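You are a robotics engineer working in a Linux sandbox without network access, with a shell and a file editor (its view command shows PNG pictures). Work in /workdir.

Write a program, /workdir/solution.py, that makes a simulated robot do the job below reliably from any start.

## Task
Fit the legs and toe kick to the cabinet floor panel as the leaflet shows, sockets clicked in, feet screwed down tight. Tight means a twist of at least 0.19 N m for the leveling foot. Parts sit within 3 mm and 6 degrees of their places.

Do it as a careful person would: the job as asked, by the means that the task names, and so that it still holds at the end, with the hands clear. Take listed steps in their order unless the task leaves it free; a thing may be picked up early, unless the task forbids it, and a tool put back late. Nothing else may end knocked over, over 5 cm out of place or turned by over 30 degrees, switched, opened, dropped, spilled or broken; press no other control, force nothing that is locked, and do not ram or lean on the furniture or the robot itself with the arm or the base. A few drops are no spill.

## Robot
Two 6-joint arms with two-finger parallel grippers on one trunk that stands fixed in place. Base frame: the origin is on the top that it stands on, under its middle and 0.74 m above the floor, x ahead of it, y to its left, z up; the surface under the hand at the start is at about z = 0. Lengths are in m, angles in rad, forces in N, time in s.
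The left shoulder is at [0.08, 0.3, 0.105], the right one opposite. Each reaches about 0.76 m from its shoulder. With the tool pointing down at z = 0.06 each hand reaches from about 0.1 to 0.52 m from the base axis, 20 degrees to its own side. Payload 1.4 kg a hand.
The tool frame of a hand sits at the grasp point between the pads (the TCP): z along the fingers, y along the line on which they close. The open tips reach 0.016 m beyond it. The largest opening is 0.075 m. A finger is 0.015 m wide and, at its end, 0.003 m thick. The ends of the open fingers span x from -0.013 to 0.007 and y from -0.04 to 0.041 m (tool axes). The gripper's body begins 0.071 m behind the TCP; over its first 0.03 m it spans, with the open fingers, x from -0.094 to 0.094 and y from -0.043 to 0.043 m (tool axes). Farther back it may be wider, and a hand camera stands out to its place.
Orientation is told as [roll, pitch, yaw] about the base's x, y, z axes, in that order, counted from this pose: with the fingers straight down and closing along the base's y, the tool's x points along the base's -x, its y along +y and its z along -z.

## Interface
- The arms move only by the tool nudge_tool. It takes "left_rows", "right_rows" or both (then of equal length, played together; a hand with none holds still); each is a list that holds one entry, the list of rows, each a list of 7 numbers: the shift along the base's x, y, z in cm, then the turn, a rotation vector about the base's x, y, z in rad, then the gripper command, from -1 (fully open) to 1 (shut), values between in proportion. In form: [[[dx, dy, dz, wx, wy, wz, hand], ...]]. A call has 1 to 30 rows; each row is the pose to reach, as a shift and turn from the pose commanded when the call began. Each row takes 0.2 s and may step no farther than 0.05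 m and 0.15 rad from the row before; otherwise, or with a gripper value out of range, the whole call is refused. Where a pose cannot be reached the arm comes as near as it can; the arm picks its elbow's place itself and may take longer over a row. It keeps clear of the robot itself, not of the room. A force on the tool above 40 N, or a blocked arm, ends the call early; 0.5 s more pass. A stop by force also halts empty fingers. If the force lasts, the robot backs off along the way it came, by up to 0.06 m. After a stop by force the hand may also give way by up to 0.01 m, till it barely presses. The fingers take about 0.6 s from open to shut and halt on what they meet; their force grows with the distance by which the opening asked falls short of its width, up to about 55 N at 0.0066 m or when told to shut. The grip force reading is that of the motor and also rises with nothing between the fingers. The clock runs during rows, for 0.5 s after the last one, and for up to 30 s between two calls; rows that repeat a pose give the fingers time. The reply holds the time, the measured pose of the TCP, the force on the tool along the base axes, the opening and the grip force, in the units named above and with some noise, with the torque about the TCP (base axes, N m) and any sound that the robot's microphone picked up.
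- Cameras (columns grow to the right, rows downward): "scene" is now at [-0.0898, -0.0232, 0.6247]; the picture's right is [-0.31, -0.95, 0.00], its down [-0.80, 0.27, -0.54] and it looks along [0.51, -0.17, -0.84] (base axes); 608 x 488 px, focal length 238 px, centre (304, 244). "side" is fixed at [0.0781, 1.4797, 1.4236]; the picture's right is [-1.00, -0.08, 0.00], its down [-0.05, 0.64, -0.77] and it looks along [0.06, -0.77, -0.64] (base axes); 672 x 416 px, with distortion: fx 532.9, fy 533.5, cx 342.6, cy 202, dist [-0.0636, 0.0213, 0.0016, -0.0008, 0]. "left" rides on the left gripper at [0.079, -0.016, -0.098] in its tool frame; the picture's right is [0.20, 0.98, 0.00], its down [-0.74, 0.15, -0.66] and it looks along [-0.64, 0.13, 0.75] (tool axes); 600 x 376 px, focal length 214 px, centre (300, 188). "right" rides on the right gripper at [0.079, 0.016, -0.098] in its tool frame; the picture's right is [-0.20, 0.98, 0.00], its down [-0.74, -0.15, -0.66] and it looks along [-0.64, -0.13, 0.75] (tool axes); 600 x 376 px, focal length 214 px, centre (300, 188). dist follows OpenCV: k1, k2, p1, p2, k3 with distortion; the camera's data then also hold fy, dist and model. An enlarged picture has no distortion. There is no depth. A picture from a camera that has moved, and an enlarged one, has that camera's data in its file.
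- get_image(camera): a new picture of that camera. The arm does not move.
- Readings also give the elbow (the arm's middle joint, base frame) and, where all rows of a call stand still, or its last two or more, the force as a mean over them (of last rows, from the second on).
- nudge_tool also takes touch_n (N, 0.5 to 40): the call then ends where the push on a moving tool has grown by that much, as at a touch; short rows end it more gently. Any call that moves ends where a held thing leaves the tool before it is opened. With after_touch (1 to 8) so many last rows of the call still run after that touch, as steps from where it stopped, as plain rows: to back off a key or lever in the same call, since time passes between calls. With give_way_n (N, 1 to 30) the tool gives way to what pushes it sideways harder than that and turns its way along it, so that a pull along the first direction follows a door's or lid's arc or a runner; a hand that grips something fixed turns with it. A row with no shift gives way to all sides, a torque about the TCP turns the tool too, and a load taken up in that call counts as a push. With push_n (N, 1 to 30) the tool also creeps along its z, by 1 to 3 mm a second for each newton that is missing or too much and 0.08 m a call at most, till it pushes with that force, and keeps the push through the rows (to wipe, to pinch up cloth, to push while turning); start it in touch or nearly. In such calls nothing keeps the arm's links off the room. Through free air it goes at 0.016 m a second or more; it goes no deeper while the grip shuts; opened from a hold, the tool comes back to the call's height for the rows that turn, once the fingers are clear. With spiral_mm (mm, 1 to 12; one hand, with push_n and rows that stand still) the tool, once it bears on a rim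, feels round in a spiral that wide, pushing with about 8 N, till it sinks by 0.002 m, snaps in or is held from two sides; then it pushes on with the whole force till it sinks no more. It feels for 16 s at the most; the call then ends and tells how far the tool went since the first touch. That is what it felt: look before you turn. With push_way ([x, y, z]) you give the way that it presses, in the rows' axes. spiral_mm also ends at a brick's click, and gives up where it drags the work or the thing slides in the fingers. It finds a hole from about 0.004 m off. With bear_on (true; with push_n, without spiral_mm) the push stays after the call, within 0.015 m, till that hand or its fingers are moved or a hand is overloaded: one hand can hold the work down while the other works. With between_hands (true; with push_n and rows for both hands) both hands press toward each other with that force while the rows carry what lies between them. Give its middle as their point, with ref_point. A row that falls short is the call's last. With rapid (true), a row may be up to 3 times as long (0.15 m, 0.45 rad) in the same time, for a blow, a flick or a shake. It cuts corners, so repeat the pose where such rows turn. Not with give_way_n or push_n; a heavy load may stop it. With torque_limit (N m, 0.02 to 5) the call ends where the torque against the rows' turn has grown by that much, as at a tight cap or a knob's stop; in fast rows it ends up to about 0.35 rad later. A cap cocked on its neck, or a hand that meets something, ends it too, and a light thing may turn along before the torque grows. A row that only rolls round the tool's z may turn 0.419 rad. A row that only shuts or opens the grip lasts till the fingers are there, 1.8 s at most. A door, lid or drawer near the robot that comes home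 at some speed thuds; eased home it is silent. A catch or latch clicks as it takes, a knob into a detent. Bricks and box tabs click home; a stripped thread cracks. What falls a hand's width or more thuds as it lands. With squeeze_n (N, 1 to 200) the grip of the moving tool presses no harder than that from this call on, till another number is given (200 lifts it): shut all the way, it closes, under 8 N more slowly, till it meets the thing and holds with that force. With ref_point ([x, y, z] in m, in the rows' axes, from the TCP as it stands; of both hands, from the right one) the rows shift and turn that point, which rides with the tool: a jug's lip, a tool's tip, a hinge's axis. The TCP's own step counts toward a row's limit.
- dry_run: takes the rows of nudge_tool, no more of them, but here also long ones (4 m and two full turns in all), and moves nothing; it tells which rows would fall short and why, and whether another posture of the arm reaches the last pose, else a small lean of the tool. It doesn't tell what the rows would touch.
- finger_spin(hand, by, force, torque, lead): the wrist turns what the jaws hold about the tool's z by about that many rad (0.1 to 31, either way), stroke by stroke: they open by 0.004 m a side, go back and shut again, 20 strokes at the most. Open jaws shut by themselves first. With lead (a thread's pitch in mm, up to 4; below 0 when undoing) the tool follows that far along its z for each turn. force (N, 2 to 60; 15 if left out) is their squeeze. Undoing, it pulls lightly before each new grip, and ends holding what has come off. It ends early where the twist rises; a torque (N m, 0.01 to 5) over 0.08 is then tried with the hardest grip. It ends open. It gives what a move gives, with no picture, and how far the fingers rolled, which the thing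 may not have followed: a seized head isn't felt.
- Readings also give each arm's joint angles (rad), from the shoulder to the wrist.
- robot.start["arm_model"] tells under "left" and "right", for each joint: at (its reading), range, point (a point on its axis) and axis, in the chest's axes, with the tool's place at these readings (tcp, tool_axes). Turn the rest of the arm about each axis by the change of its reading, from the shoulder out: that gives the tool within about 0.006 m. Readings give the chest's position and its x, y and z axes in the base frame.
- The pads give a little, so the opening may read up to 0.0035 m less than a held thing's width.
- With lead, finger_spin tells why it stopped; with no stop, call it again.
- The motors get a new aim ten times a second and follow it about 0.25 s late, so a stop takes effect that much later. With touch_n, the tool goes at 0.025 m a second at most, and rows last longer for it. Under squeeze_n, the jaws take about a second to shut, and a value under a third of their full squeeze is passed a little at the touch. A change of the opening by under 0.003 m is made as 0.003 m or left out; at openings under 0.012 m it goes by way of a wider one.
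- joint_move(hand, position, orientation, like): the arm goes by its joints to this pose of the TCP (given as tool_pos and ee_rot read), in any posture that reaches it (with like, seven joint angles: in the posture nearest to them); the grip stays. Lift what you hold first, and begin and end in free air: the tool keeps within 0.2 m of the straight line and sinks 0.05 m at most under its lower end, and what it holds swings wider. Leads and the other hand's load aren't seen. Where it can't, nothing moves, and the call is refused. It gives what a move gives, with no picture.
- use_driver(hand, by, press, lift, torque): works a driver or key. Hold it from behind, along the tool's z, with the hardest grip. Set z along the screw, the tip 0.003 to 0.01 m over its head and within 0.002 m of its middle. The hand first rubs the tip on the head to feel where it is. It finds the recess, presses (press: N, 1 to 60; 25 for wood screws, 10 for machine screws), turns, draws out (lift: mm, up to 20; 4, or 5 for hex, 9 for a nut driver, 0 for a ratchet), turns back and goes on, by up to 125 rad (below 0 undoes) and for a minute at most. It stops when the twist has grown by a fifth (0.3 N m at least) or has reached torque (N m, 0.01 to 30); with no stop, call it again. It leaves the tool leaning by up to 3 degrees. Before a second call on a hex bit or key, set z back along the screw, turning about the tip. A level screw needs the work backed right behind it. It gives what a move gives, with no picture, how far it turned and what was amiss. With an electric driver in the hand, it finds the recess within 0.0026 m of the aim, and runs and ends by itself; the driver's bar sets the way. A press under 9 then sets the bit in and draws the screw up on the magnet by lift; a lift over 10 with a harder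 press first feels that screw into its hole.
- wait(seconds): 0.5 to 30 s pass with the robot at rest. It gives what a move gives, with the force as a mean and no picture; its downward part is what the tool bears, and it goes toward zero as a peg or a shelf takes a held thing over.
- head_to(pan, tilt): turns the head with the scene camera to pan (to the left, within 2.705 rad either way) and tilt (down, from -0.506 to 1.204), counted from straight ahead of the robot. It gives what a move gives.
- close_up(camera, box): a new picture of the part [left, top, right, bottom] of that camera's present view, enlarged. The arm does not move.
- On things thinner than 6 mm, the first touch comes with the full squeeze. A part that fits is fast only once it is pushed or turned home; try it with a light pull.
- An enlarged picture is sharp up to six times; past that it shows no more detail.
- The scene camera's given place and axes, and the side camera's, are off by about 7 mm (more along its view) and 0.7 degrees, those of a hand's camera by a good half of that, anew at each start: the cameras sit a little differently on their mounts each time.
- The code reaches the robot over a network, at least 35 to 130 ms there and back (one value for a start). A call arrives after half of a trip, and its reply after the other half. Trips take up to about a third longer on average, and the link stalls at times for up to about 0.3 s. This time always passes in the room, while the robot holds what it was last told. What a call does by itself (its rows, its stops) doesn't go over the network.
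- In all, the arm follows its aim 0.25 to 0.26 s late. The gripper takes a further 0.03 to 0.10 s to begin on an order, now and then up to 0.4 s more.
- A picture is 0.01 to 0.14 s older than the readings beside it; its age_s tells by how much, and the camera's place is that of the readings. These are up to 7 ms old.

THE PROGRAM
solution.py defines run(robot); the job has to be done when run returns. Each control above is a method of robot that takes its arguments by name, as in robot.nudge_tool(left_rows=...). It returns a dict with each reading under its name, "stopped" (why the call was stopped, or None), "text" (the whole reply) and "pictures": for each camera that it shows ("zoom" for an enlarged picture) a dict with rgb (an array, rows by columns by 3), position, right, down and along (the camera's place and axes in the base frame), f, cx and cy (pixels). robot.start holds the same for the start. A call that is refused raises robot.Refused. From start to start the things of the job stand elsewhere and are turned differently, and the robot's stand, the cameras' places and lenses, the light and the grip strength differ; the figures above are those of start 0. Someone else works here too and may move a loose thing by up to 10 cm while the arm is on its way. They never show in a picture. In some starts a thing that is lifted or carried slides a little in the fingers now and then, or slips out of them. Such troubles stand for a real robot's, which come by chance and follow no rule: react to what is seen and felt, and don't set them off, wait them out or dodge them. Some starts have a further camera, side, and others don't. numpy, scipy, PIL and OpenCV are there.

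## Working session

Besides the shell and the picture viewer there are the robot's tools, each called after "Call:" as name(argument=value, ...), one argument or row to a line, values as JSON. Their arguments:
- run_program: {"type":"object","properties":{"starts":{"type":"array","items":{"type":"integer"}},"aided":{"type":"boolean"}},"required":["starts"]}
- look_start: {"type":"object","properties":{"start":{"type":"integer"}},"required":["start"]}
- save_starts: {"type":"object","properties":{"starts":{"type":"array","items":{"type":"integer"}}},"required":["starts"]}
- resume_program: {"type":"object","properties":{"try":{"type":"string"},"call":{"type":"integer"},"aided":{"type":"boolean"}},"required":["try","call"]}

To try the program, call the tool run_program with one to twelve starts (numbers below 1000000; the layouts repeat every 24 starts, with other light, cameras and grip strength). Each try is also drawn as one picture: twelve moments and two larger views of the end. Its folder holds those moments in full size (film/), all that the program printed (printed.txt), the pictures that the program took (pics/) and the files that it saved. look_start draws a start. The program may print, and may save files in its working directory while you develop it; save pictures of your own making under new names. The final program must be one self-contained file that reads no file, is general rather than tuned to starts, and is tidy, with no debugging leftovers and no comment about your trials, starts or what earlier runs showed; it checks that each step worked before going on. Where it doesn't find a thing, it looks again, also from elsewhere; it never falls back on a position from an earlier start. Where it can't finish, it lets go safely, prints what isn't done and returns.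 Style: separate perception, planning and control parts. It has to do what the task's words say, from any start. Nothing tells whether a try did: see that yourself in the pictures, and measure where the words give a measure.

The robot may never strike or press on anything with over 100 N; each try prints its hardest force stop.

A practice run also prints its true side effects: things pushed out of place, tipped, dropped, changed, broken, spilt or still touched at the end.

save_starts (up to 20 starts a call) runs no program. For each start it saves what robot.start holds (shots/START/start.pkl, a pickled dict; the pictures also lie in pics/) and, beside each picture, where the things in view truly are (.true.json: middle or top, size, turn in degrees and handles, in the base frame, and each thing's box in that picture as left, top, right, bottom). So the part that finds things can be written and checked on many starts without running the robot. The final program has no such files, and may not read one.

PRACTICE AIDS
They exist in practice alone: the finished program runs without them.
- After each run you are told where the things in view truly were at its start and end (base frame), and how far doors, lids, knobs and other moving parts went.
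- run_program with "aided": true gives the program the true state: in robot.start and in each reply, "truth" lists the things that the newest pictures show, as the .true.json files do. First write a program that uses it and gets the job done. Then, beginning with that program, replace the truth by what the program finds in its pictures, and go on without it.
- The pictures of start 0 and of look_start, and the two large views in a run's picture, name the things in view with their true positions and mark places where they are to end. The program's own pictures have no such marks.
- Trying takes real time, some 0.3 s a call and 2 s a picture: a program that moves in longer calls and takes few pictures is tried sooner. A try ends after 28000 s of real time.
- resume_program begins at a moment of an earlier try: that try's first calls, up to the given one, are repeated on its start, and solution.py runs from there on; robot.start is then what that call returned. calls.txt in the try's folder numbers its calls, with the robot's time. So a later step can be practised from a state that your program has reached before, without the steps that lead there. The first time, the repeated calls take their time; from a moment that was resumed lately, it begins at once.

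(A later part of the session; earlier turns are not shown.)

View /workdir/pics/a.png

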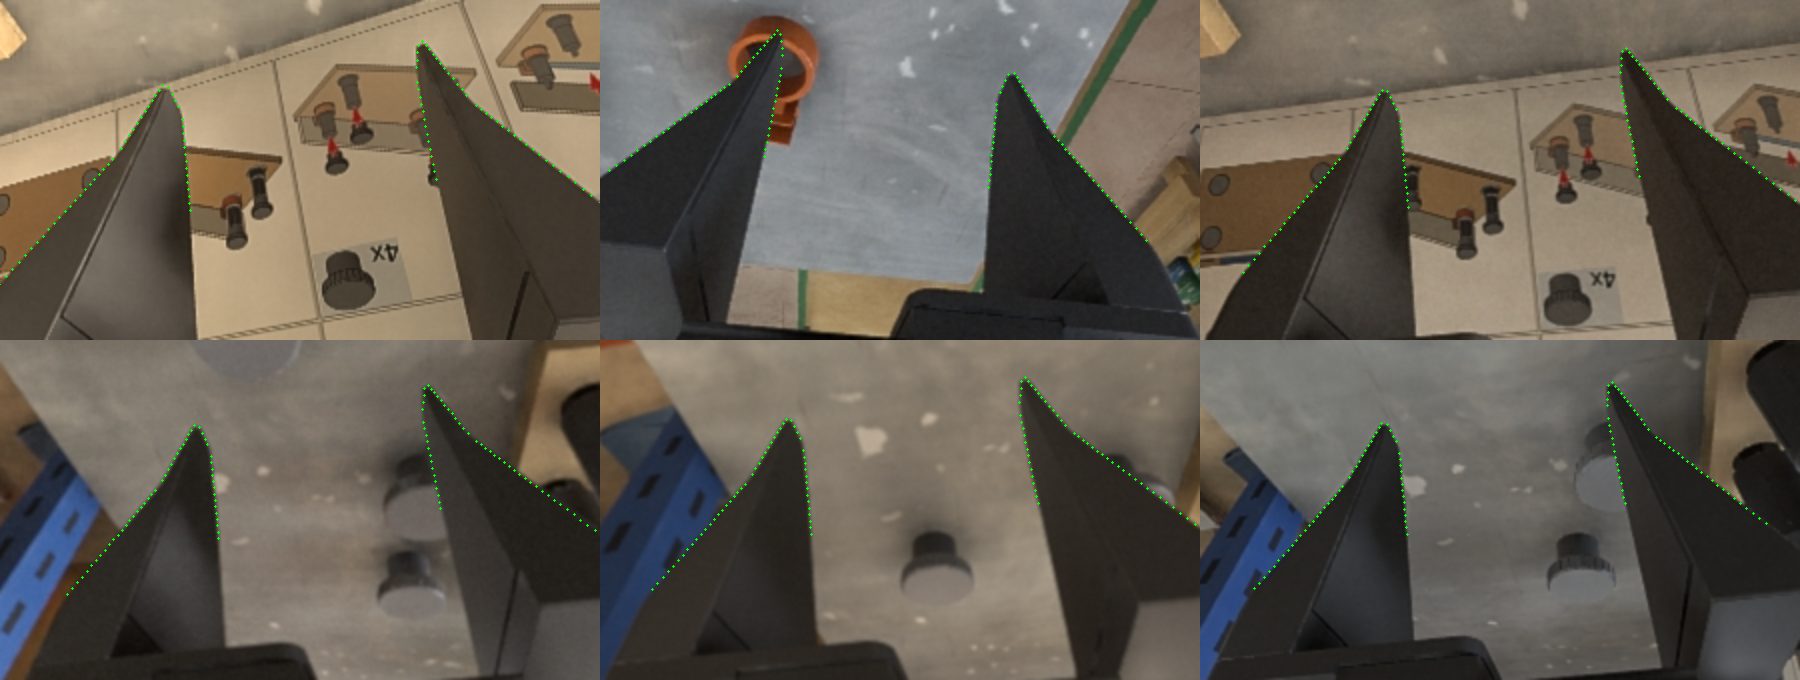

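```bash
cd /workdir; ls; ls src dev runs; wc -l src/*
```

```text
dev
mont.py
pics
runs
shots
solution.py
src
start0
tab.py
dev:
005_start1.pk
005_start3.pk
005_start7.pk
cal1.py
e1.py
e2.py
e3.py
e4.py
g1.py
g2.py
g3.py
g4.py
g5.py
g6.py
g7.py
g8.py
kin.py
ld.py
logw.py
vis0.py

runs:
003_start1
005_start1
005_start3
005_start7
006_start1
007_start1
008_start1

src:
10_geometry.py
20_parts.py
30_kinematics.py
40_vision.py
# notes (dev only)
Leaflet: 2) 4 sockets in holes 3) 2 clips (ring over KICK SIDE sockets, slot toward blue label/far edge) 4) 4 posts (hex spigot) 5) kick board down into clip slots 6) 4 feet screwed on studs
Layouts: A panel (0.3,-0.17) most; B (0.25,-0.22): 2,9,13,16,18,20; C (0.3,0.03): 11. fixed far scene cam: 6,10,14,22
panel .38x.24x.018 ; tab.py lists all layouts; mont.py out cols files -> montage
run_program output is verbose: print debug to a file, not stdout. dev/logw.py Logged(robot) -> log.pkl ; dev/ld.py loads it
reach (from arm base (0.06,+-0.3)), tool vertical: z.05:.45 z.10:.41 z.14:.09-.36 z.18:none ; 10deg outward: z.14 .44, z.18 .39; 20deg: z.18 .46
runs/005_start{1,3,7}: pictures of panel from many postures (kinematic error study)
panel frame (x toward kick side): holes x=-0.075,+0.055 y=+-0.135 r=.0173 ; blue label x .099-.119 y +-.1
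kin error model that fits to .4mm/.1deg: base pose 6 (sd 8mm,1deg) + joint offsets (wrist ~2.5deg, others .7deg) + cam mount (4mm,.4deg) + small sag (dev/g3.py)
TCP is 0.044 off the roll joint axis (tool +x); body x in [-.094,0], camera on +x side. Plan: joint EKF (arm calib + part poses) w/ edge fitting, hand cams only; analytic IK + grasp search + regrasp for handover
  206 src/10_geometry.py
  121 src/20_parts.py
   79 src/30_kinematics.py
  256 src/40_vision.py
  662 total
```

```bash
cd /workdir; cat src/10_geometry.py src/20_parts.py
```

```text
"""Fit sockets, clips, posts, toe kick and feet to a cabinet floor panel, in the leaflet's order.

Perception fits edge models of the parts to the hand cameras' pictures and feeds one Kalman filter
that holds the parts' poses and each arm's calibration.  Planning picks grips, hand-overs and paths.
Control moves the arms and makes each joint by sight and feel.
"""
import itertools

import cv2
import numpy as np
from scipy.spatial import ConvexHull
from scipy.spatial.transform import Rotation

MM = 0.001
DEG = np.pi / 180
X, Y, Z = np.eye(3)
TOOL_DOWN = np.diag([-1.0, 1.0, -1.0])
HANDS = ("left", "right")
MAX_OPENING = 0.075


class Setback(Exception):
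    """A step did not work this time and may be tried again."""


# ======================================================================================
# Geometry
# ======================================================================================

def rot(vector):
    vector = np.asarray(vector, float)
    return cv2.Rodrigues(vector)[0] if vector.ndim == 1 else Rotation.from_rotvec(vector).as_matrix()


def rotvec(matrix):
    return Rotation.from_matrix(matrix).as_rotvec()


def pose(rotation=np.eye(3), position=(0, 0, 0)):
    """A 4 x 4 transform, or a stack of them."""
    rotation, position = np.asarray(rotation, float), np.asarray(position, float)
    out = np.zeros(np.broadcast_shapes(rotation.shape[:-2], position.shape[:-1]) + (4, 4))
    out[..., :3, :3], out[..., :3, 3], out[..., 3, 3] = rotation, position, 1
    return out


def shift(x=0.0, y=0.0, z=0.0):
    return pose(position=(x, y, z))


def spin(angle):
    return pose(rot(np.multiply.outer(angle, Z)))


def inverse(frame):
    back = np.swapaxes(frame[..., :3, :3], -1, -2)
    return pose(back, -(back @ frame[..., :3, 3:])[..., 0])


def apply(frame, points):
    return np.asarray(points, float) @ np.swapaxes(frame[..., :3, :3], -1, -2) + frame[..., None, :3, 3]


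def nudged(frame, step):
    """The frame shifted by step[:3] and turned about its own origin by step[3:], in its parent's axes."""
    return pose(rot(step[..., 3:]) @ frame[:3, :3], frame[:3, 3] + step[..., :3])


def difference(to, start):
    """The step for which nudged(start, step) is the frame 'to'."""
    turn = rotvec(to[..., :3, :3] @ np.swapaxes(start[..., :3, :3], -1, -2))
    return np.concatenate([to[..., :3, 3] - start[..., :3, 3], turn], axis=-1)


def length(vectors):
    return np.linalg.norm(vectors, axis=-1)


def wrapped(angle, period=2 * np.pi):
    return (angle + period / 2) % period - period / 2


def heading(frame):
    return np.arctan2(frame[1, 0], frame[0, 0])


def lean(frame):
    return np.arccos(np.clip(frame[2, 2], -1, 1))


def nearest_rotation(matrix):
    u, _, vt = np.linalg.svd(matrix)
    return u @ vt


def variances(*sigmas):
    return np.diag(np.hstack(sigmas) ** 2)


def ring(radius, z, count=32, centre=(0, 0)):
    angle = np.arange(count) * 2 * np.pi / count
    return np.c_[centre[0] + radius * np.cos(angle), centre[1] + radius * np.sin(angle), np.full(count, z)]


def circle_edge(radius, z, count=32, centre=(0, 0)):
    """Edge samples, each a point and its tangent."""
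    unit = ring(1.0, 0.0, count)
    return np.c_[ring(radius, z, count, centre), np.cross(Z, unit)]


def line_edge(start, end, spacing=4 * MM):
    start, run = np.asarray(start, float), np.subtract(end, start)
    count = max(2, int(round(length(run) / spacing)))
    along = (np.arange(count) + 0.5) / count
    return np.c_[start + along[:, None] * run, np.tile(run / length(run), (count, 1))]


def loop_edge(corners, spacing=4 * MM):
    return np.vstack([line_edge(corners[i - 1], corners[i], spacing) for i in range(len(corners))])


def rectangle(x0, x1, y0, y1, z):
    return np.array([(x0, y0, z), (x1, y0, z), (x1, y1, z), (x0, y1, z)])


class Solid:
    """A convex body, for telling what hides what."""

    def __init__(self, corners):
        self.corners = np.asarray(corners, float)
        self.planes = np.unique(np.round(ConvexHull(self.corners).equations, 6), axis=0)

    def hides(self, eye, points, margin):
        """Which of the sight lines from the eye to the points pass through the body, grown by the margin."""
        normals = self.planes[:, :3]
        outside = normals @ eye + self.planes[:, 3] - margin
        rate = (points - eye) @ normals.T
        crossing = -outside / np.where(np.abs(rate) < 1e-12, 1e-12, rate)
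        enter = np.where(rate < 0, crossing, 0).max(axis=1)
        leave = np.where(rate >= 0, crossing, 1).min(axis=1)
        return np.maximum(enter, 0) < np.minimum(leave, 1)


class Cylinder(Solid):
    def __init__(self, radius, low, high):
        super().__init__(np.vstack([ring(radius, low, 24), ring(radius, high, 24)]))
        self.radius, self.low, self.high = radius, low, high

    def distance(self, points):
        side = np.hypot(points[..., 0], points[..., 1]) - self.radius
        end = np.maximum(self.low - points[..., 2], points[..., 2] - self.high)
        return np.hypot(np.maximum(side, 0), np.maximum(end, 0)) + np.minimum(np.maximum(side, end), 0)

    def outline(self, eye):
        """The two straight edges of the side, as seen from the eye."""
        spread = np.arccos(min(1.0, self.radius / max(np.hypot(eye[0], eye[1]), 1e-6)))
        angles = np.arctan2(eye[1], eye[0]) + np.array([-spread, spread])
        feet = self.radius * np.c_[np.cos(angles), np.sin(angles)]
        return np.vstack([line_edge((*foot, self.low), (*foot, self.high), 3 * MM) for foot in feet])

    def skin(self):
        heights = np.linspace(self.low, self.high, 2 + int((self.high - self.low) / 0.02))
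        return np.vstack([ring(self.radius, z, 10) for z in heights])


class Box(Solid):
    def __init__(self, x0, x1, y0, y1, z0, z1):
        super().__init__(np.vstack([rectangle(x0, x1, y0, y1, z0), rectangle(x0, x1, y0, y1, z1)]))
        self.low, self.high = np.array([x0, y0, z0]), np.array([x1, y1, z1])

    def distance(self, points):
        beyond = np.maximum(self.low - points, points - self.high)
        return length(np.maximum(beyond, 0)) + np.minimum(beyond.max(axis=-1), 0)

    def edges(self, spacing=4 * MM):
        uprights = [line_edge(a, b, spacing) for a, b in zip(self.corners[:4], self.corners[4:])]
        return np.vstack([loop_edge(self.corners[:4], spacing), loop_edge(self.corners[4:], spacing)] + uprights)

    def skin(self):
        return np.vstack([self.corners, self.edges(0.015)[:, :3]])


class Shape:
    """A part's solids and the edges that show in a picture, in the part's own frame."""

    def __init__(self, solids, edges, outlined=()):
        self.solids, self.edges, self.outlined = solids, np.vstack(edges), outlined
        self.corners = np.vstack([solid.corners for solid in solids])
        self.middle = (self.corners.min(axis=0) + self.corners.max(axis=0)) / 2
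        self.radius = length(self.corners - self.middle).max()

    def hides(self, eye, points, margin):
        hidden = np.zeros(len(points), bool)
        for solid in self.solids:
            hidden |= solid.hides(eye, points, margin)
        return hidden

    def edges_from(self, eye):
        edges = np.vstack([self.edges] + [cylinder.outline(eye) for cylinder in self.outlined])
        return edges[~self.hides(eye, edges[:, :3], -0.1 * MM)]

    def distance(self, points):
        return np.min([solid.distance(points) for solid in self.solids], axis=0)

    def skin(self):
        return np.vstack([solid.skin() for solid in self.solids])


# ======================================================================================
# The parts, the fixtures and the gripper.  A part's origin is the middle of its underside.
# ======================================================================================

PANEL_TOP = 0.018
HOLES = [(0.055, 0.135), (0.055, -0.135), (-0.075, 0.135), (-0.075, -0.135)]  # kick side first
SOCKET_SPIGOT, SOCKET_FLANGE_TOP, SOCKET_HEIGHT = 0.010, 0.014, 0.038
CLIP_SLOT, CLIP_FLOOR, CLIP_HEIGHT = 0.0432, 0.003, 0.030
POST_SPIGOT, POST_SHOULDER, POST_HEIGHT = 0.025, 0.082, 0.106
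FOOT_HUB, FOOT_HEIGHT = 0.028, 0.040
BOARD_LENGTH, BOARD_THICKNESS, BOARD_HEIGHT = 0.380, 0.012, 0.076
FIXTURE_FLOOR = 0.004
FINGER_TIP = 0.016


def turned_shape(steps, rims, extra_edges=(), extra_solids=()):
    """A stack of cylinders (radius, low, high) with visible rims (radius, height)."""
    cylinders = [Cylinder(*step) for step in steps]
    edges = [circle_edge(radius, z, int(12 + 1200 * radius)) for radius, z in rims]
    return Shape(cylinders + list(extra_solids), edges + list(extra_edges), cylinders)


def socket_shapes():
    steps = [(0.0165, 0, SOCKET_SPIGOT), (0.027, SOCKET_SPIGOT, SOCKET_FLANGE_TOP),
             (0.020, SOCKET_FLANGE_TOP, SOCKET_HEIGHT)]
    rims = [(0.0163, 0), (0.027, 0.0098), (0.027, 0.0138), (0.0201, 0.0138), (0.0201, SOCKET_HEIGHT)]
    bore = loop_edge(ring(0.0143, SOCKET_HEIGHT, 6), 2.5 * MM)
    return turned_shape(steps, rims, [bore]), turned_shape(steps, rims)


def clip_shapes():
    steps, rims = [(0.0245, 0, 0.022)], [(0.0245, 0), (0.0245, 0.022), (0.0206, 0.022)]
    near, far, wall, half = 0.0335, 0.053, 0.003, 0.016
    solids = [Box(0.02, near, -0.008, 0.008, 0, 0.022), Box(near, far, -half, half, 0, CLIP_FLOOR),
              Box(near, near + wall, -half, half, 0, 0.029), Box(far - wall, far, -half, half, 0, 0.029)]
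    edges = [line_edge((x, -half, z), (x, half, z), 3 * MM)
             for x, z in [(near, CLIP_HEIGHT), (far, CLIP_HEIGHT), (far, 0), (far - wall, CLIP_FLOOR)]]
    for side in (-1, 1):
        edges += [line_edge((x, side * half, CLIP_FLOOR), (x, side * half, 0.026))
                  for x in (near, near + wall, far - wall, far)]
        edges += [line_edge((near, side * half, 0), (far, side * half, 0)),
                  line_edge((0.025, side * 0.008, 0.022), (near, side * 0.008, 0.022))]
    return turned_shape(steps, rims, edges, solids), turned_shape(steps, rims)


def post_shapes():
    steps = [(0.018, POST_SPIGOT, POST_SHOULDER), (0.006, POST_SHOULDER, POST_HEIGHT - MM)]
    rims = [(0.018, 0.0258), (0.018, 0.0818), (0.0059, POST_HEIGHT - MM)]
    corners = ring(0.0138, 0.0, 6)
    spigot = [loop_edge(corners, 2.5 * MM)] + [line_edge(c, c + 0.02 * Z, 3 * MM) for c in corners]
    whole = turned_shape(steps, rims, spigot, [Cylinder(0.0119, 0, POST_SPIGOT)])
    return whole, turned_shape(steps, rims)


def foot_shapes():
    shape = turned_shape([(0.018, 0, FOOT_HUB), (0.027, FOOT_HUB, FOOT_HEIGHT - 1.5 * MM)],
                         [(0.0178, 0), (0.027, FOOT_HUB), (0.0261, FOOT_HEIGHT)])
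    return shape, shape


def board_shapes():
    box = Box(-BOARD_THICKNESS / 2, BOARD_THICKNESS / 2, -BOARD_LENGTH / 2, BOARD_LENGTH / 2, 0, BOARD_HEIGHT)
    shape = Shape([box], [box.edges()])
    return shape, shape


def panel_shapes():
    box = Box(-0.12, 0.12, -0.19, 0.19, 0, PANEL_TOP)
    label = loop_edge(rectangle(0.0992, 0.119, -0.1, 0.1, PANEL_TOP))
    holes = [circle_edge(0.0173, PANEL_TOP, 36, hole) for hole in HOLES]
    return Shape([box], [loop_edge(box.corners[4:]), label] + holes), Shape([box], [label])


def leaflet_shapes():
    """The leaflet's stand; its origin is the middle of the sheet's lower edge and it leans toward +x."""
    sheet = np.array([(0, -0.21, 0.002), (0, 0.21, 0.002), (0.149, 0.21, 0.264), (0.149, -0.21, 0.264)])
    shape = Shape([Solid(np.vstack([sheet, rectangle(0.002, 0.19, -0.21, 0.21, 0)]))], [loop_edge(sheet, 6 * MM)])
    return shape, shape


class Kind:
    """What is known of a sort of part: its shape, the share of it that is looked for first, and its symmetry."""

    def __init__(self, name, shapes, count, period, grip_width=None, grip_heights=()):
        self.name, self.count, self.period = name, count, period
        self.shape, self.probe = shapes
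        self.grip_width, self.grip_heights = grip_width, grip_heights


SOCKET = Kind("leg socket", socket_shapes(), 4, np.pi / 3, 0.040, (0.034,))
CLIP = Kind("kick board clip", clip_shapes(), 2, 2 * np.pi, 0.049, (0.020,))
POST = Kind("leg post", post_shapes(), 4, np.pi / 3, 0.036, (0.068,))
FOOT = Kind("leveling foot", foot_shapes(), 4, None, 0.054, (0.034,))
BOARD = Kind("toe kick board", board_shapes(), 1, np.pi, BOARD_THICKNESS, (0.060,))
PANEL = Kind("floor panel", panel_shapes(), 1, 2 * np.pi)
LEAFLET = Kind("leaflet", leaflet_shapes(), 1, 2 * np.pi)

RACK = Shape([Box(-0.145, 0.145, -0.03, 0.03, 0, 0.02)], [np.zeros((0, 6))])
HOLDERS = Shape([Box(-0.027, 0.027, y - 0.017, y + 0.017, 0, 0.024) for y in (-0.12, 0.12)], [np.zeros((0, 6))])
MAST = Shape([Cylinder(0.055, 0, 0.1), Cylinder(0.04, 0.1, 0.6)], [np.zeros((0, 6))])
ARM_BASE = Shape([Cylinder(0.055, 0, 0.16), Box(-0.04, 0.04, -0.105, 0.105, 0, 0.02)], [np.zeros((0, 6))])

FINGER_SECTIONS = [(FINGER_TIP, -0.006, 0.003), (-0.007, -0.019, 0.007), (-0.033, -0.042, 0.02),
                   (-0.05, -0.071, 0.027), (-0.071, -0.089, 0.027)]  # height, back edge, thickness
FINGER_OUTLINE = [(-0.022, 0.0, -0.012), (-0.005, 0.0, 0.016), (0.006, 0.0015, 0.016), (0.0052, 0.0072, -0.0065),
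                  (0.003, 0.026, -0.046)]


def finger_shape(side):
    """The finger on the tool's +y or -y side, with the origin on its pad."""
    cuts = [rectangle(back, 0.007, 0, side * thickness, z) for z, back, thickness in FINGER_SECTIONS]
    outline = np.array(FINGER_OUTLINE) * (1, side, 1)
    edges = [line_edge(a, b, 1.5 * MM) for a, b in zip(outline, outline[1:])]
    return Shape([Solid(np.vstack(pair)) for pair in zip(cuts, cuts[1:])], edges)


FINGERS = {side: finger_shape(side) for side in (-1, 1)}
PALM = Shape([Box(-0.094, 0.007, -0.05, 0.05, -0.11, -0.062), Box(-0.075, -0.013, -0.031, 0.031, -0.2, -0.11)],
             [np.zeros((0, 6))])
```

```bash
cd /workdir; cat src/30_kinematics.py src/40_vision.py
```

```text
# ======================================================================================
# Kinematics
# ======================================================================================

class Chain:
    """The six joints of one arm: a turning base, three parallel hinges, a wrist swing and a roll."""

    JOINTS = [0, 1, 3, 4, 5, 6]
    LEVEL = np.array([0, 0, np.pi / 2, 0, np.pi / 2, 0])
    MASSES = np.array([1.3, 0.9, 0.3, 0.35, 0.7])

    def __init__(self, model, chest):
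        self.limits = np.array(model["range"])[self.JOINTS]
        self.zero = np.array(model["at"])[self.JOINTS]
        self.points = np.array(model["point"])[self.JOINTS] + chest
        self.axes = np.array(model["axis"])[self.JOINTS]
        self.axes /= length(self.axes)[:, None]
        self.tool = pose(nearest_rotation(np.transpose(model["tool_axes"])), np.add(model["tcp"], chest))
        tool, axes, points = self.frames(self.LEVEL)
        self.zero, self.points, self.axes = self.LEVEL, points, np.round(axes)
        self.tool = pose(np.round(tool[:3, :3]), tool[:3, 3])
        self.base = points[0, :2]
        self.wrist = np.array([points[4, 0], self.base[1], points[5, 2]])

    def frames(self, angles):
        """The tool's pose and each joint's axis and place, for one posture or a stack of them."""
        angles = np.asarray(angles, float)
        turn, place = np.eye(3), np.zeros(angles.shape[:-1] + (3,))
        axes, points = [], []
        for i, (axis, point) in enumerate(zip(self.axes, self.points)):
            axes.append(np.broadcast_to(turn @ axis, place.shape))
            points.append(turn @ point + place)
            cross = np.cross(np.eye(3), axis)
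            angle = (angles[..., i] - self.zero[i])[..., None, None]
            turn = turn @ (np.eye(3) + np.sin(angle) * cross + (1 - np.cos(angle)) * (cross @ cross))
            place = points[-1] - turn @ point
        return pose(turn, place) @ self.tool, np.stack(axes, axis=-2), np.stack(points, axis=-2)

    def forward(self, angles):
        return self.frames(angles)[0]

    def weight_torques(self, angles):
        tool, axes, points = self.frames(angles)
        centres = [(points[..., 1, :] + points[..., 2, :]) / 2, (points[..., 2, :] + points[..., 3, :]) / 2,
                   points[..., 3, :], points[..., 4, :], tool[..., :3, 3] - 0.11 * tool[..., :3, 2]]
        torques = np.zeros(np.shape(angles))
        for link, (centre, mass) in enumerate(zip(centres, self.MASSES), start=1):
            levers = centre[..., None, :] - points[..., :link + 1, :]
            torques[..., :link + 1] += (np.cross(levers, -9.8 * mass * Z) * axes[..., :link + 1, :]).sum(axis=-1)
        return torques

    def backward(self, tool):
        """Joint angles for tool poses, elbow up; an elbow angle of zero where the arm is too short."""
        hand = tool @ inverse(self.tool)
        wrist = hand[..., :3, :3] @ self.wrist + hand[..., :3, 3]
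        out = wrist[..., :2] - self.base
        bearing = np.arctan2(out[..., 1], out[..., 0])
        local = spin(-bearing)[..., :3, :3] @ hand[..., :3, :3]
        pitch = np.arctan2(-local[..., 2, 0], local[..., 0, 0])
        swing = np.arcsin(np.clip(local[..., 1, 0], -1, 1))
        roll = np.arctan2(-local[..., 1, 2], local[..., 1, 1])
        plane = self.points[:, 0] - self.base[0] + 1j * self.points[:, 2]
        upper, fore = plane[2] - plane[1], plane[3] - plane[2]
        span = length(out) + 1j * wrist[..., 2] - (self.wrist[0] - self.points[3, 0]) * np.exp(-1j * pitch) - plane[1]
        bend = np.arccos(np.clip((abs(span) ** 2 - abs(upper) ** 2 - abs(fore) ** 2) / (2 * abs(upper * fore)), -1, 1))
        shoulder = np.angle(upper * (abs(upper) + abs(fore) * np.exp(-1j * bend)) / span)
        elbow = bend - np.angle(upper / fore)
        turns = [bearing * self.axes[0, 2], shoulder, elbow, wrapped(pitch - shoulder - elbow),
                 swing * self.axes[4, 2], roll * self.axes[5, 0]]
        angles = np.stack(turns, axis=-1) + self.zero
        angles[..., 2] *= bend > 0
        return angles

    def slack(self, angles):
        """How far the posture is from the nearest joint stop or from a stretched elbow."""
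        room = np.minimum(angles - self.limits[:, 0], self.limits[:, 1] - angles).min(axis=-1)
        return np.minimum(room, angles[..., 2] - 0.55)


# ======================================================================================
# Perception: edge models in single pictures.  Poses here are in the camera's frame.
# ======================================================================================

class Picture:
    def __init__(self, rgb, focal, centre):
        self.rgb, self.focal, self.centre = rgb, focal, np.asarray(centre, float)
        self.size = np.array(rgb.shape[1::-1])
        self.smooth = cv2.GaussianBlur(rgb.astype(np.float32), (0, 0), 0.8)
        self.light = cv2.GaussianBlur(self.smooth.mean(axis=2), (0, 0), 3) + 20
        self.noise, self.fields = None, {}
        self.fields[0] = self.thin_edges()

    @classmethod
    def of(cls, data):
        return cls(data["rgb"], data["f"], (data["cx"] - 0.5, data["cy"] - 0.5))

    def thin_edges(self):
        """Per pixel: the doubled-angle direction of the edge there, with a length that saturates at 1."""
        dx, dy = (cv2.Sobel(self.smooth, cv2.CV_32F, *order, scale=0.125) for order in ((1, 0), (0, 1)))
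        xx, yy, xy = (dx * dx).mean(axis=2), (dy * dy).mean(axis=2), (dx * dy).mean(axis=2)
        slope, doubled = np.sqrt(xx + yy), np.arctan2(2 * xy, xx - yy)
        contrast = slope / self.light
        self.noise = max(0.008, 2.2 * np.percentile(contrast, 35))
        across = np.dstack([np.cos(doubled / 2), np.sin(doubled / 2)])
        grid = np.dstack(np.meshgrid(*map(np.arange, self.size)))
        crest = (slope >= self.sample(slope, grid + across)) & (slope > self.sample(slope, grid - across))
        weight = crest * contrast ** 4 / (contrast ** 4 + self.noise ** 4)
        return np.dstack([weight * np.cos(doubled), weight * np.sin(doubled)]).astype(np.float32)

    def field(self, blur):
        if blur not in self.fields:
            self.fields[blur] = cv2.GaussianBlur(self.fields[0], (0, 0), blur) * np.float32(2.5 * blur)
        return self.fields[blur]

    @staticmethod
    def sample(image, pixels, border=cv2.BORDER_REPLICATE):
        pixels = np.clip(pixels, -1e3, 1e4).astype(np.float32)
        return cv2.remap(image, pixels[..., 0], pixels[..., 1], cv2.INTER_LINEAR, borderMode=border)

    def pixels(self, points):
        return points[..., :2] / np.maximum(points[..., 2:], 1e-3) * self.focal + self.centre

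    def rays(self, pixels):
        return np.c_[(np.asarray(pixels, float) - self.centre) / self.focal, np.ones(len(pixels))]

    def shows(self, points, border=4):
        pixels = self.pixels(points)
        return (points[..., 2] > 0.03) & np.all((pixels > border) & (pixels < self.size - 1 - border), axis=-1)

    def trace(self, frames, edges):
        """Where edge samples fall in the picture, and their directions there."""
        points = apply(frames, edges[:, :3])
        tangents = edges[:, 3:] @ np.swapaxes(frames[..., :3, :3], -1, -2)
        along = tangents[..., :2] * points[..., 2:] - points[..., :2] * tangents[..., 2:]
        return points, self.pixels(points), along / (length(along)[..., None] + 1e-12)

    def agreement(self, frames, edges, blur):
        """For each of a stack of poses and each sample: 1 on an edge that runs its way, 0 on none."""
        _, pixels, along = self.trace(frames, edges)
        field = self.sample(self.field(blur), pixels, cv2.BORDER_CONSTANT)
        a, b = along[..., 0], along[..., 1]
        return np.clip(field[..., 0] * (b * b - a * a) - field[..., 1] * 2 * a * b, -0.5, 1.0)

    def crossings(self, pixels, along, reach):
        """Signed distances to the edges that cross each sample's normal; infinite where there is none."""
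        normals = np.c_[along[:, 1], -along[:, 0]]
        steps = np.arange(-reach - 2, reach + 3)
        line = pixels[:, None] + steps[:, None] * normals[:, None]
        profile = np.mean([self.sample(self.smooth, line + k * along[:, None]) for k in range(-2, 3)], axis=0)
        slope = np.sqrt(np.mean((profile[:, 2:] - profile[:, :-2]) ** 2, axis=2)) / 2
        before, here, after = slope[:, :-2], slope[:, 1:-1], slope[:, 2:]
        least = np.maximum(0.7 * self.noise * self.sample(self.light, pixels[:, None]), 0.25 * here.max(axis=1)[:, None])
        offsets = steps[2:-2] + 0.5 * (before - after) / np.minimum(before - 2 * here + after, -1e-9)
        return normals, np.where((here >= before) & (here > after) & (here > least), offsets, np.inf)

    def blue_only(self):
        red, green, blue = np.moveaxis(self.smooth, 2, 0)
        blueness = np.clip(((blue - red) / (blue + red + 20) - 0.08) / 0.12, 0, 1) * (blue > green)
        closed = cv2.morphologyEx(blueness.astype(np.float32), cv2.MORPH_CLOSE, np.ones((7, 7)))
        return Picture(np.dstack([200 * closed] * 3).astype(np.uint8), self.focal, self.centre)

    def colour_at(self, points):
        return np.median(self.sample(self.smooth, self.pixels(points)[None])[0], axis=0)

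    def straight_lines(self, shortest):
        crests = (length(self.fields[0]) > 0.6).astype(np.uint8)
        lines = cv2.HoughLinesP(crests, 1, 0.5 * DEG, shortest // 2, minLineLength=shortest, maxLineGap=3)
        lines = np.zeros((0, 2, 2)) if lines is None else lines.reshape(-1, 2, 2).astype(float)
        return lines[np.argsort(-length(lines[:, 0] - lines[:, 1]))]


class Match:
    """A fitted pose, the information that the picture gives about it, and how well the edges agree."""

    def __init__(self, frame, information, pull, quality, count, surprise):
        self.frame, self.information, self.pull = frame, information, pull
        self.quality, self.count, self.surprise = quality, count, surprise

    @property
    def merit(self):
        return self.quality - 0.002 * self.surprise


class EdgeFit:
    """Fits one shape to one picture.  Blockers are (shape, pose, margin) of what may stand in front of it."""

    def __init__(self, picture, shape, blockers=()):
        self.picture, self.shape, self.blockers = picture, shape, blockers

    def unblocked(self, points):
        seen = self.picture.shows(points)
        for shape, frame, margin in self.blockers:
            if not seen.any():
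                break
            middle = apply(frame, shape.middle)[0]
            if length(np.cross(points[seen], middle) / length(points[seen])[:, None]).min() < shape.radius + margin:
                back = inverse(frame)
                seen[seen] = ~shape.hides(back[:3, 3], apply(back, points[seen]), margin)
        return seen

    def edges(self, frame, most=260):
        edges = self.shape.edges_from(inverse(frame)[:3, 3])
        edges = edges[self.unblocked(apply(frame, edges[:, :3]))]
        return edges[np.linspace(0, len(edges) - 1, min(most, len(edges))).astype(int)]

    def quality(self, frame, blur=1.0):
        edges = self.edges(frame)
        return (self.picture.agreement(frame[None], edges, blur).mean(), len(edges)) if len(edges) else (0.0, 0)

    def gradients(self, frame, points, normals):
        """How far each sample moves along its normal, in pixels, per unit step of the pose."""
        sideways = np.c_[normals, -(normals * points[:, :2]).sum(axis=1) / points[:, 2]]
        sideways *= self.picture.focal / points[:, 2:]
        return np.c_[sideways, np.cross(points - frame[:3, 3], sideways)]

    def search(self, guess, spread, keep=4):
        """Promising poses within the prior, by sampling it ever more finely."""
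        edges = self.edges(guess, 120)
        points, _, along = self.picture.trace(guess, edges)
        gradients = self.gradients(guess, points, np.c_[along[:, 1], -along[:, 0]])
        blur = np.sqrt(np.mean(np.sum(gradients @ spread * gradients, axis=1)))
        if blur < 1.0:
            return [guess]
        random, root, width = np.random.default_rng(0), np.linalg.cholesky(spread), 1.2
        parents, count = np.zeros((1, 6)), int(np.clip(150 * blur, 400, 2500))
        while True:
            draws = parents[np.arange(count) % len(parents)]
            draws[len(parents):] += width * random.normal(size=(count - len(parents), 6))
            level = float(np.clip(np.round(0.3 * blur * width), 1, 8))
            scores = self.picture.agreement(nudged(guess, draws @ root.T), edges, level).mean(axis=1)
            parents = draws[np.argsort(0.002 * np.sum(draws ** 2, axis=1) - scores)[:count // 16]]
            width *= 0.55
            if blur * width < 0.6:
                break
        chosen = []
        for step in parents @ root.T:
            if len(chosen) < keep and all(np.abs(gradients @ (step - other)).mean() > 1.5 for other in chosen):
                chosen.append(step)
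        return [nudged(guess, step) for step in chosen]

    def refine(self, frame, guess, spread):
        prior = np.linalg.inv(spread)
        for reach in (5, 3, 2):
            edges = self.edges(frame)
            if len(edges) < 12:
                return None
            points, pixels, along = self.picture.trace(frame, edges)
            normals, offsets = self.picture.crossings(pixels, along, reach)
            gradients = self.gradients(frame, points, normals)
            noise = (0.4 ** 2 + (0.15 * MM * self.picture.focal / points[:, 2]) ** 2) * max(1.0, len(edges) / 40)
            away, step = difference(frame, guess), np.zeros(6)
            for _ in range(4):
                errors = offsets - (gradients @ step)[:, None]
                errors = errors[np.arange(len(edges)), np.abs(errors).argmin(axis=1)]
                weights = 1 / (1 + (errors / (0.45 * reach)) ** 2) ** 2 / noise
                errors = np.where(np.isfinite(errors), errors, 0)
                information, pull = (gradients.T * weights) @ gradients, gradients.T @ (weights * errors)
                change = np.linalg.solve(information + prior, pull - prior @ (away + step))
                step += change
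            frame = nudged(frame, step)
        away = difference(frame, guess)
        return Match(frame, information, pull - information @ change, *self.quality(frame), away @ prior @ away)

    def best(self, guess, spread):
        if len(self.edges(guess)) < 12:
            return None
        spread = spread + variances([0.02 * MM] * 3, [0.01 * DEG] * 3)
        matches = [self.refine(start, guess, spread) for start in [guess] + self.search(guess, spread)]
        return max(filter(None, matches), key=lambda match: match.merit, default=None)

    def best_spin(self, frame, period):
        """The pose turned about its own axis to where the edges agree best, and by how much it stands out."""
        turns = np.arange(-period / 2, period / 2, 3 * DEG)
        scores = np.array([self.quality(frame @ spin(turn), 1.5)[0] for turn in turns])
        return frame @ spin(turns[scores.argmax()]), scores.max() - np.median(scores)


def on_plane(picture, camera, pixels, height):
    """Where the sight lines through the pixels meet a level plane; camera is its pose in the room."""
    rays = picture.rays(pixels) @ camera[:3, :3].T
    return camera[:3, 3] + rays * ((height - camera[2, 3]) / np.minimum(rays[:, 2:], -1e-3))


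def scan_patches(fit, camera, rests, centres, size):
    """Poses in the room, best first, at which the shape may lie in one of its resting poses on square patches."""
    view, found = inverse(camera), []
    offsets = np.arange(-size / 2, size / 2, 2.5 * MM)
    grid = pose(position=np.array(list(itertools.product(offsets, offsets, [0.0]))))
    for centre, rest in itertools.product(centres, rests):
        middle = shift(*centre) @ rest
        edges = fit.shape.edges_from((inverse(middle) @ camera)[:3, 3])
        edges = edges[::1 + len(edges) // 70]
        scores = fit.picture.agreement(view @ grid @ middle, edges, 1.5).mean(axis=1)
        if scores.max() > 0.25:
            found.append((scores.max(), grid[scores.argmax()] @ middle))
    return [frame for _, frame in sorted(found, key=lambda item: -item[0])]


def scan_lines(fit, camera, rails, inside):
    """Poses in the room, best first, that lay a long level edge of the shape on a straight line in the picture.

    A rail is a resting pose that puts such an edge along the y axis, with that edge's height.
    """
    view, found = inverse(camera), []
    slides = pose(position=np.outer(np.arange(-0.2, 0.2, 4 * MM), Y))
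    for line, (rest, height) in itertools.product(fit.picture.straight_lines(36)[:70], rails):
        ends = on_plane(fit.picture, camera, line, height)
        run, middle = ends[1] - ends[0], ends.mean(axis=0)
        if not inside(middle) or length(run) > 0.45:
            continue
        for sense in (-1, 1):
            rail = shift(*middle[:2]) @ spin(np.arctan2(-sense * run[0], sense * run[1]))
            edges = fit.shape.edges_from((inverse(rail @ rest) @ camera)[:3, 3])[::2]
            frames = rail @ slides @ rest
            scores = fit.picture.agreement(view @ frames, edges, 2.0).mean(axis=1)
            found.append((scores.max(), frames[scores.argmax()]))
    return [frame for _, frame in sorted(found, key=lambda item: -item[0])]


def scan_label(blue, camera):
    """Poses in the room at which the panel may lie, going by blue strips of its label's size."""
    count, regions = cv2.connectedComponents((blue.rgb[..., 0] > 100).astype(np.uint8))
    found = []
    for region in range(1, count):
        pixels = np.argwhere(regions == region)[:, ::-1]
        if len(pixels) < 60:
            continue
        points = on_plane(blue, camera, pixels, PANEL_TOP)[:, :2]
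        middle, sides, angle = cv2.minAreaRect((points / MM).astype(np.float32))
        if 110 < max(sides) < 330 and 8 < min(sides) < 55 and length(np.array(middle)) < 800:
            across = angle * DEG + (np.pi / 2 if sides[0] > sides[1] else 0)
            found += [shift(*np.multiply(middle, MM)) @ spin(across + turn) @ shift(-0.109) for turn in (0, np.pi)]
    return found
```

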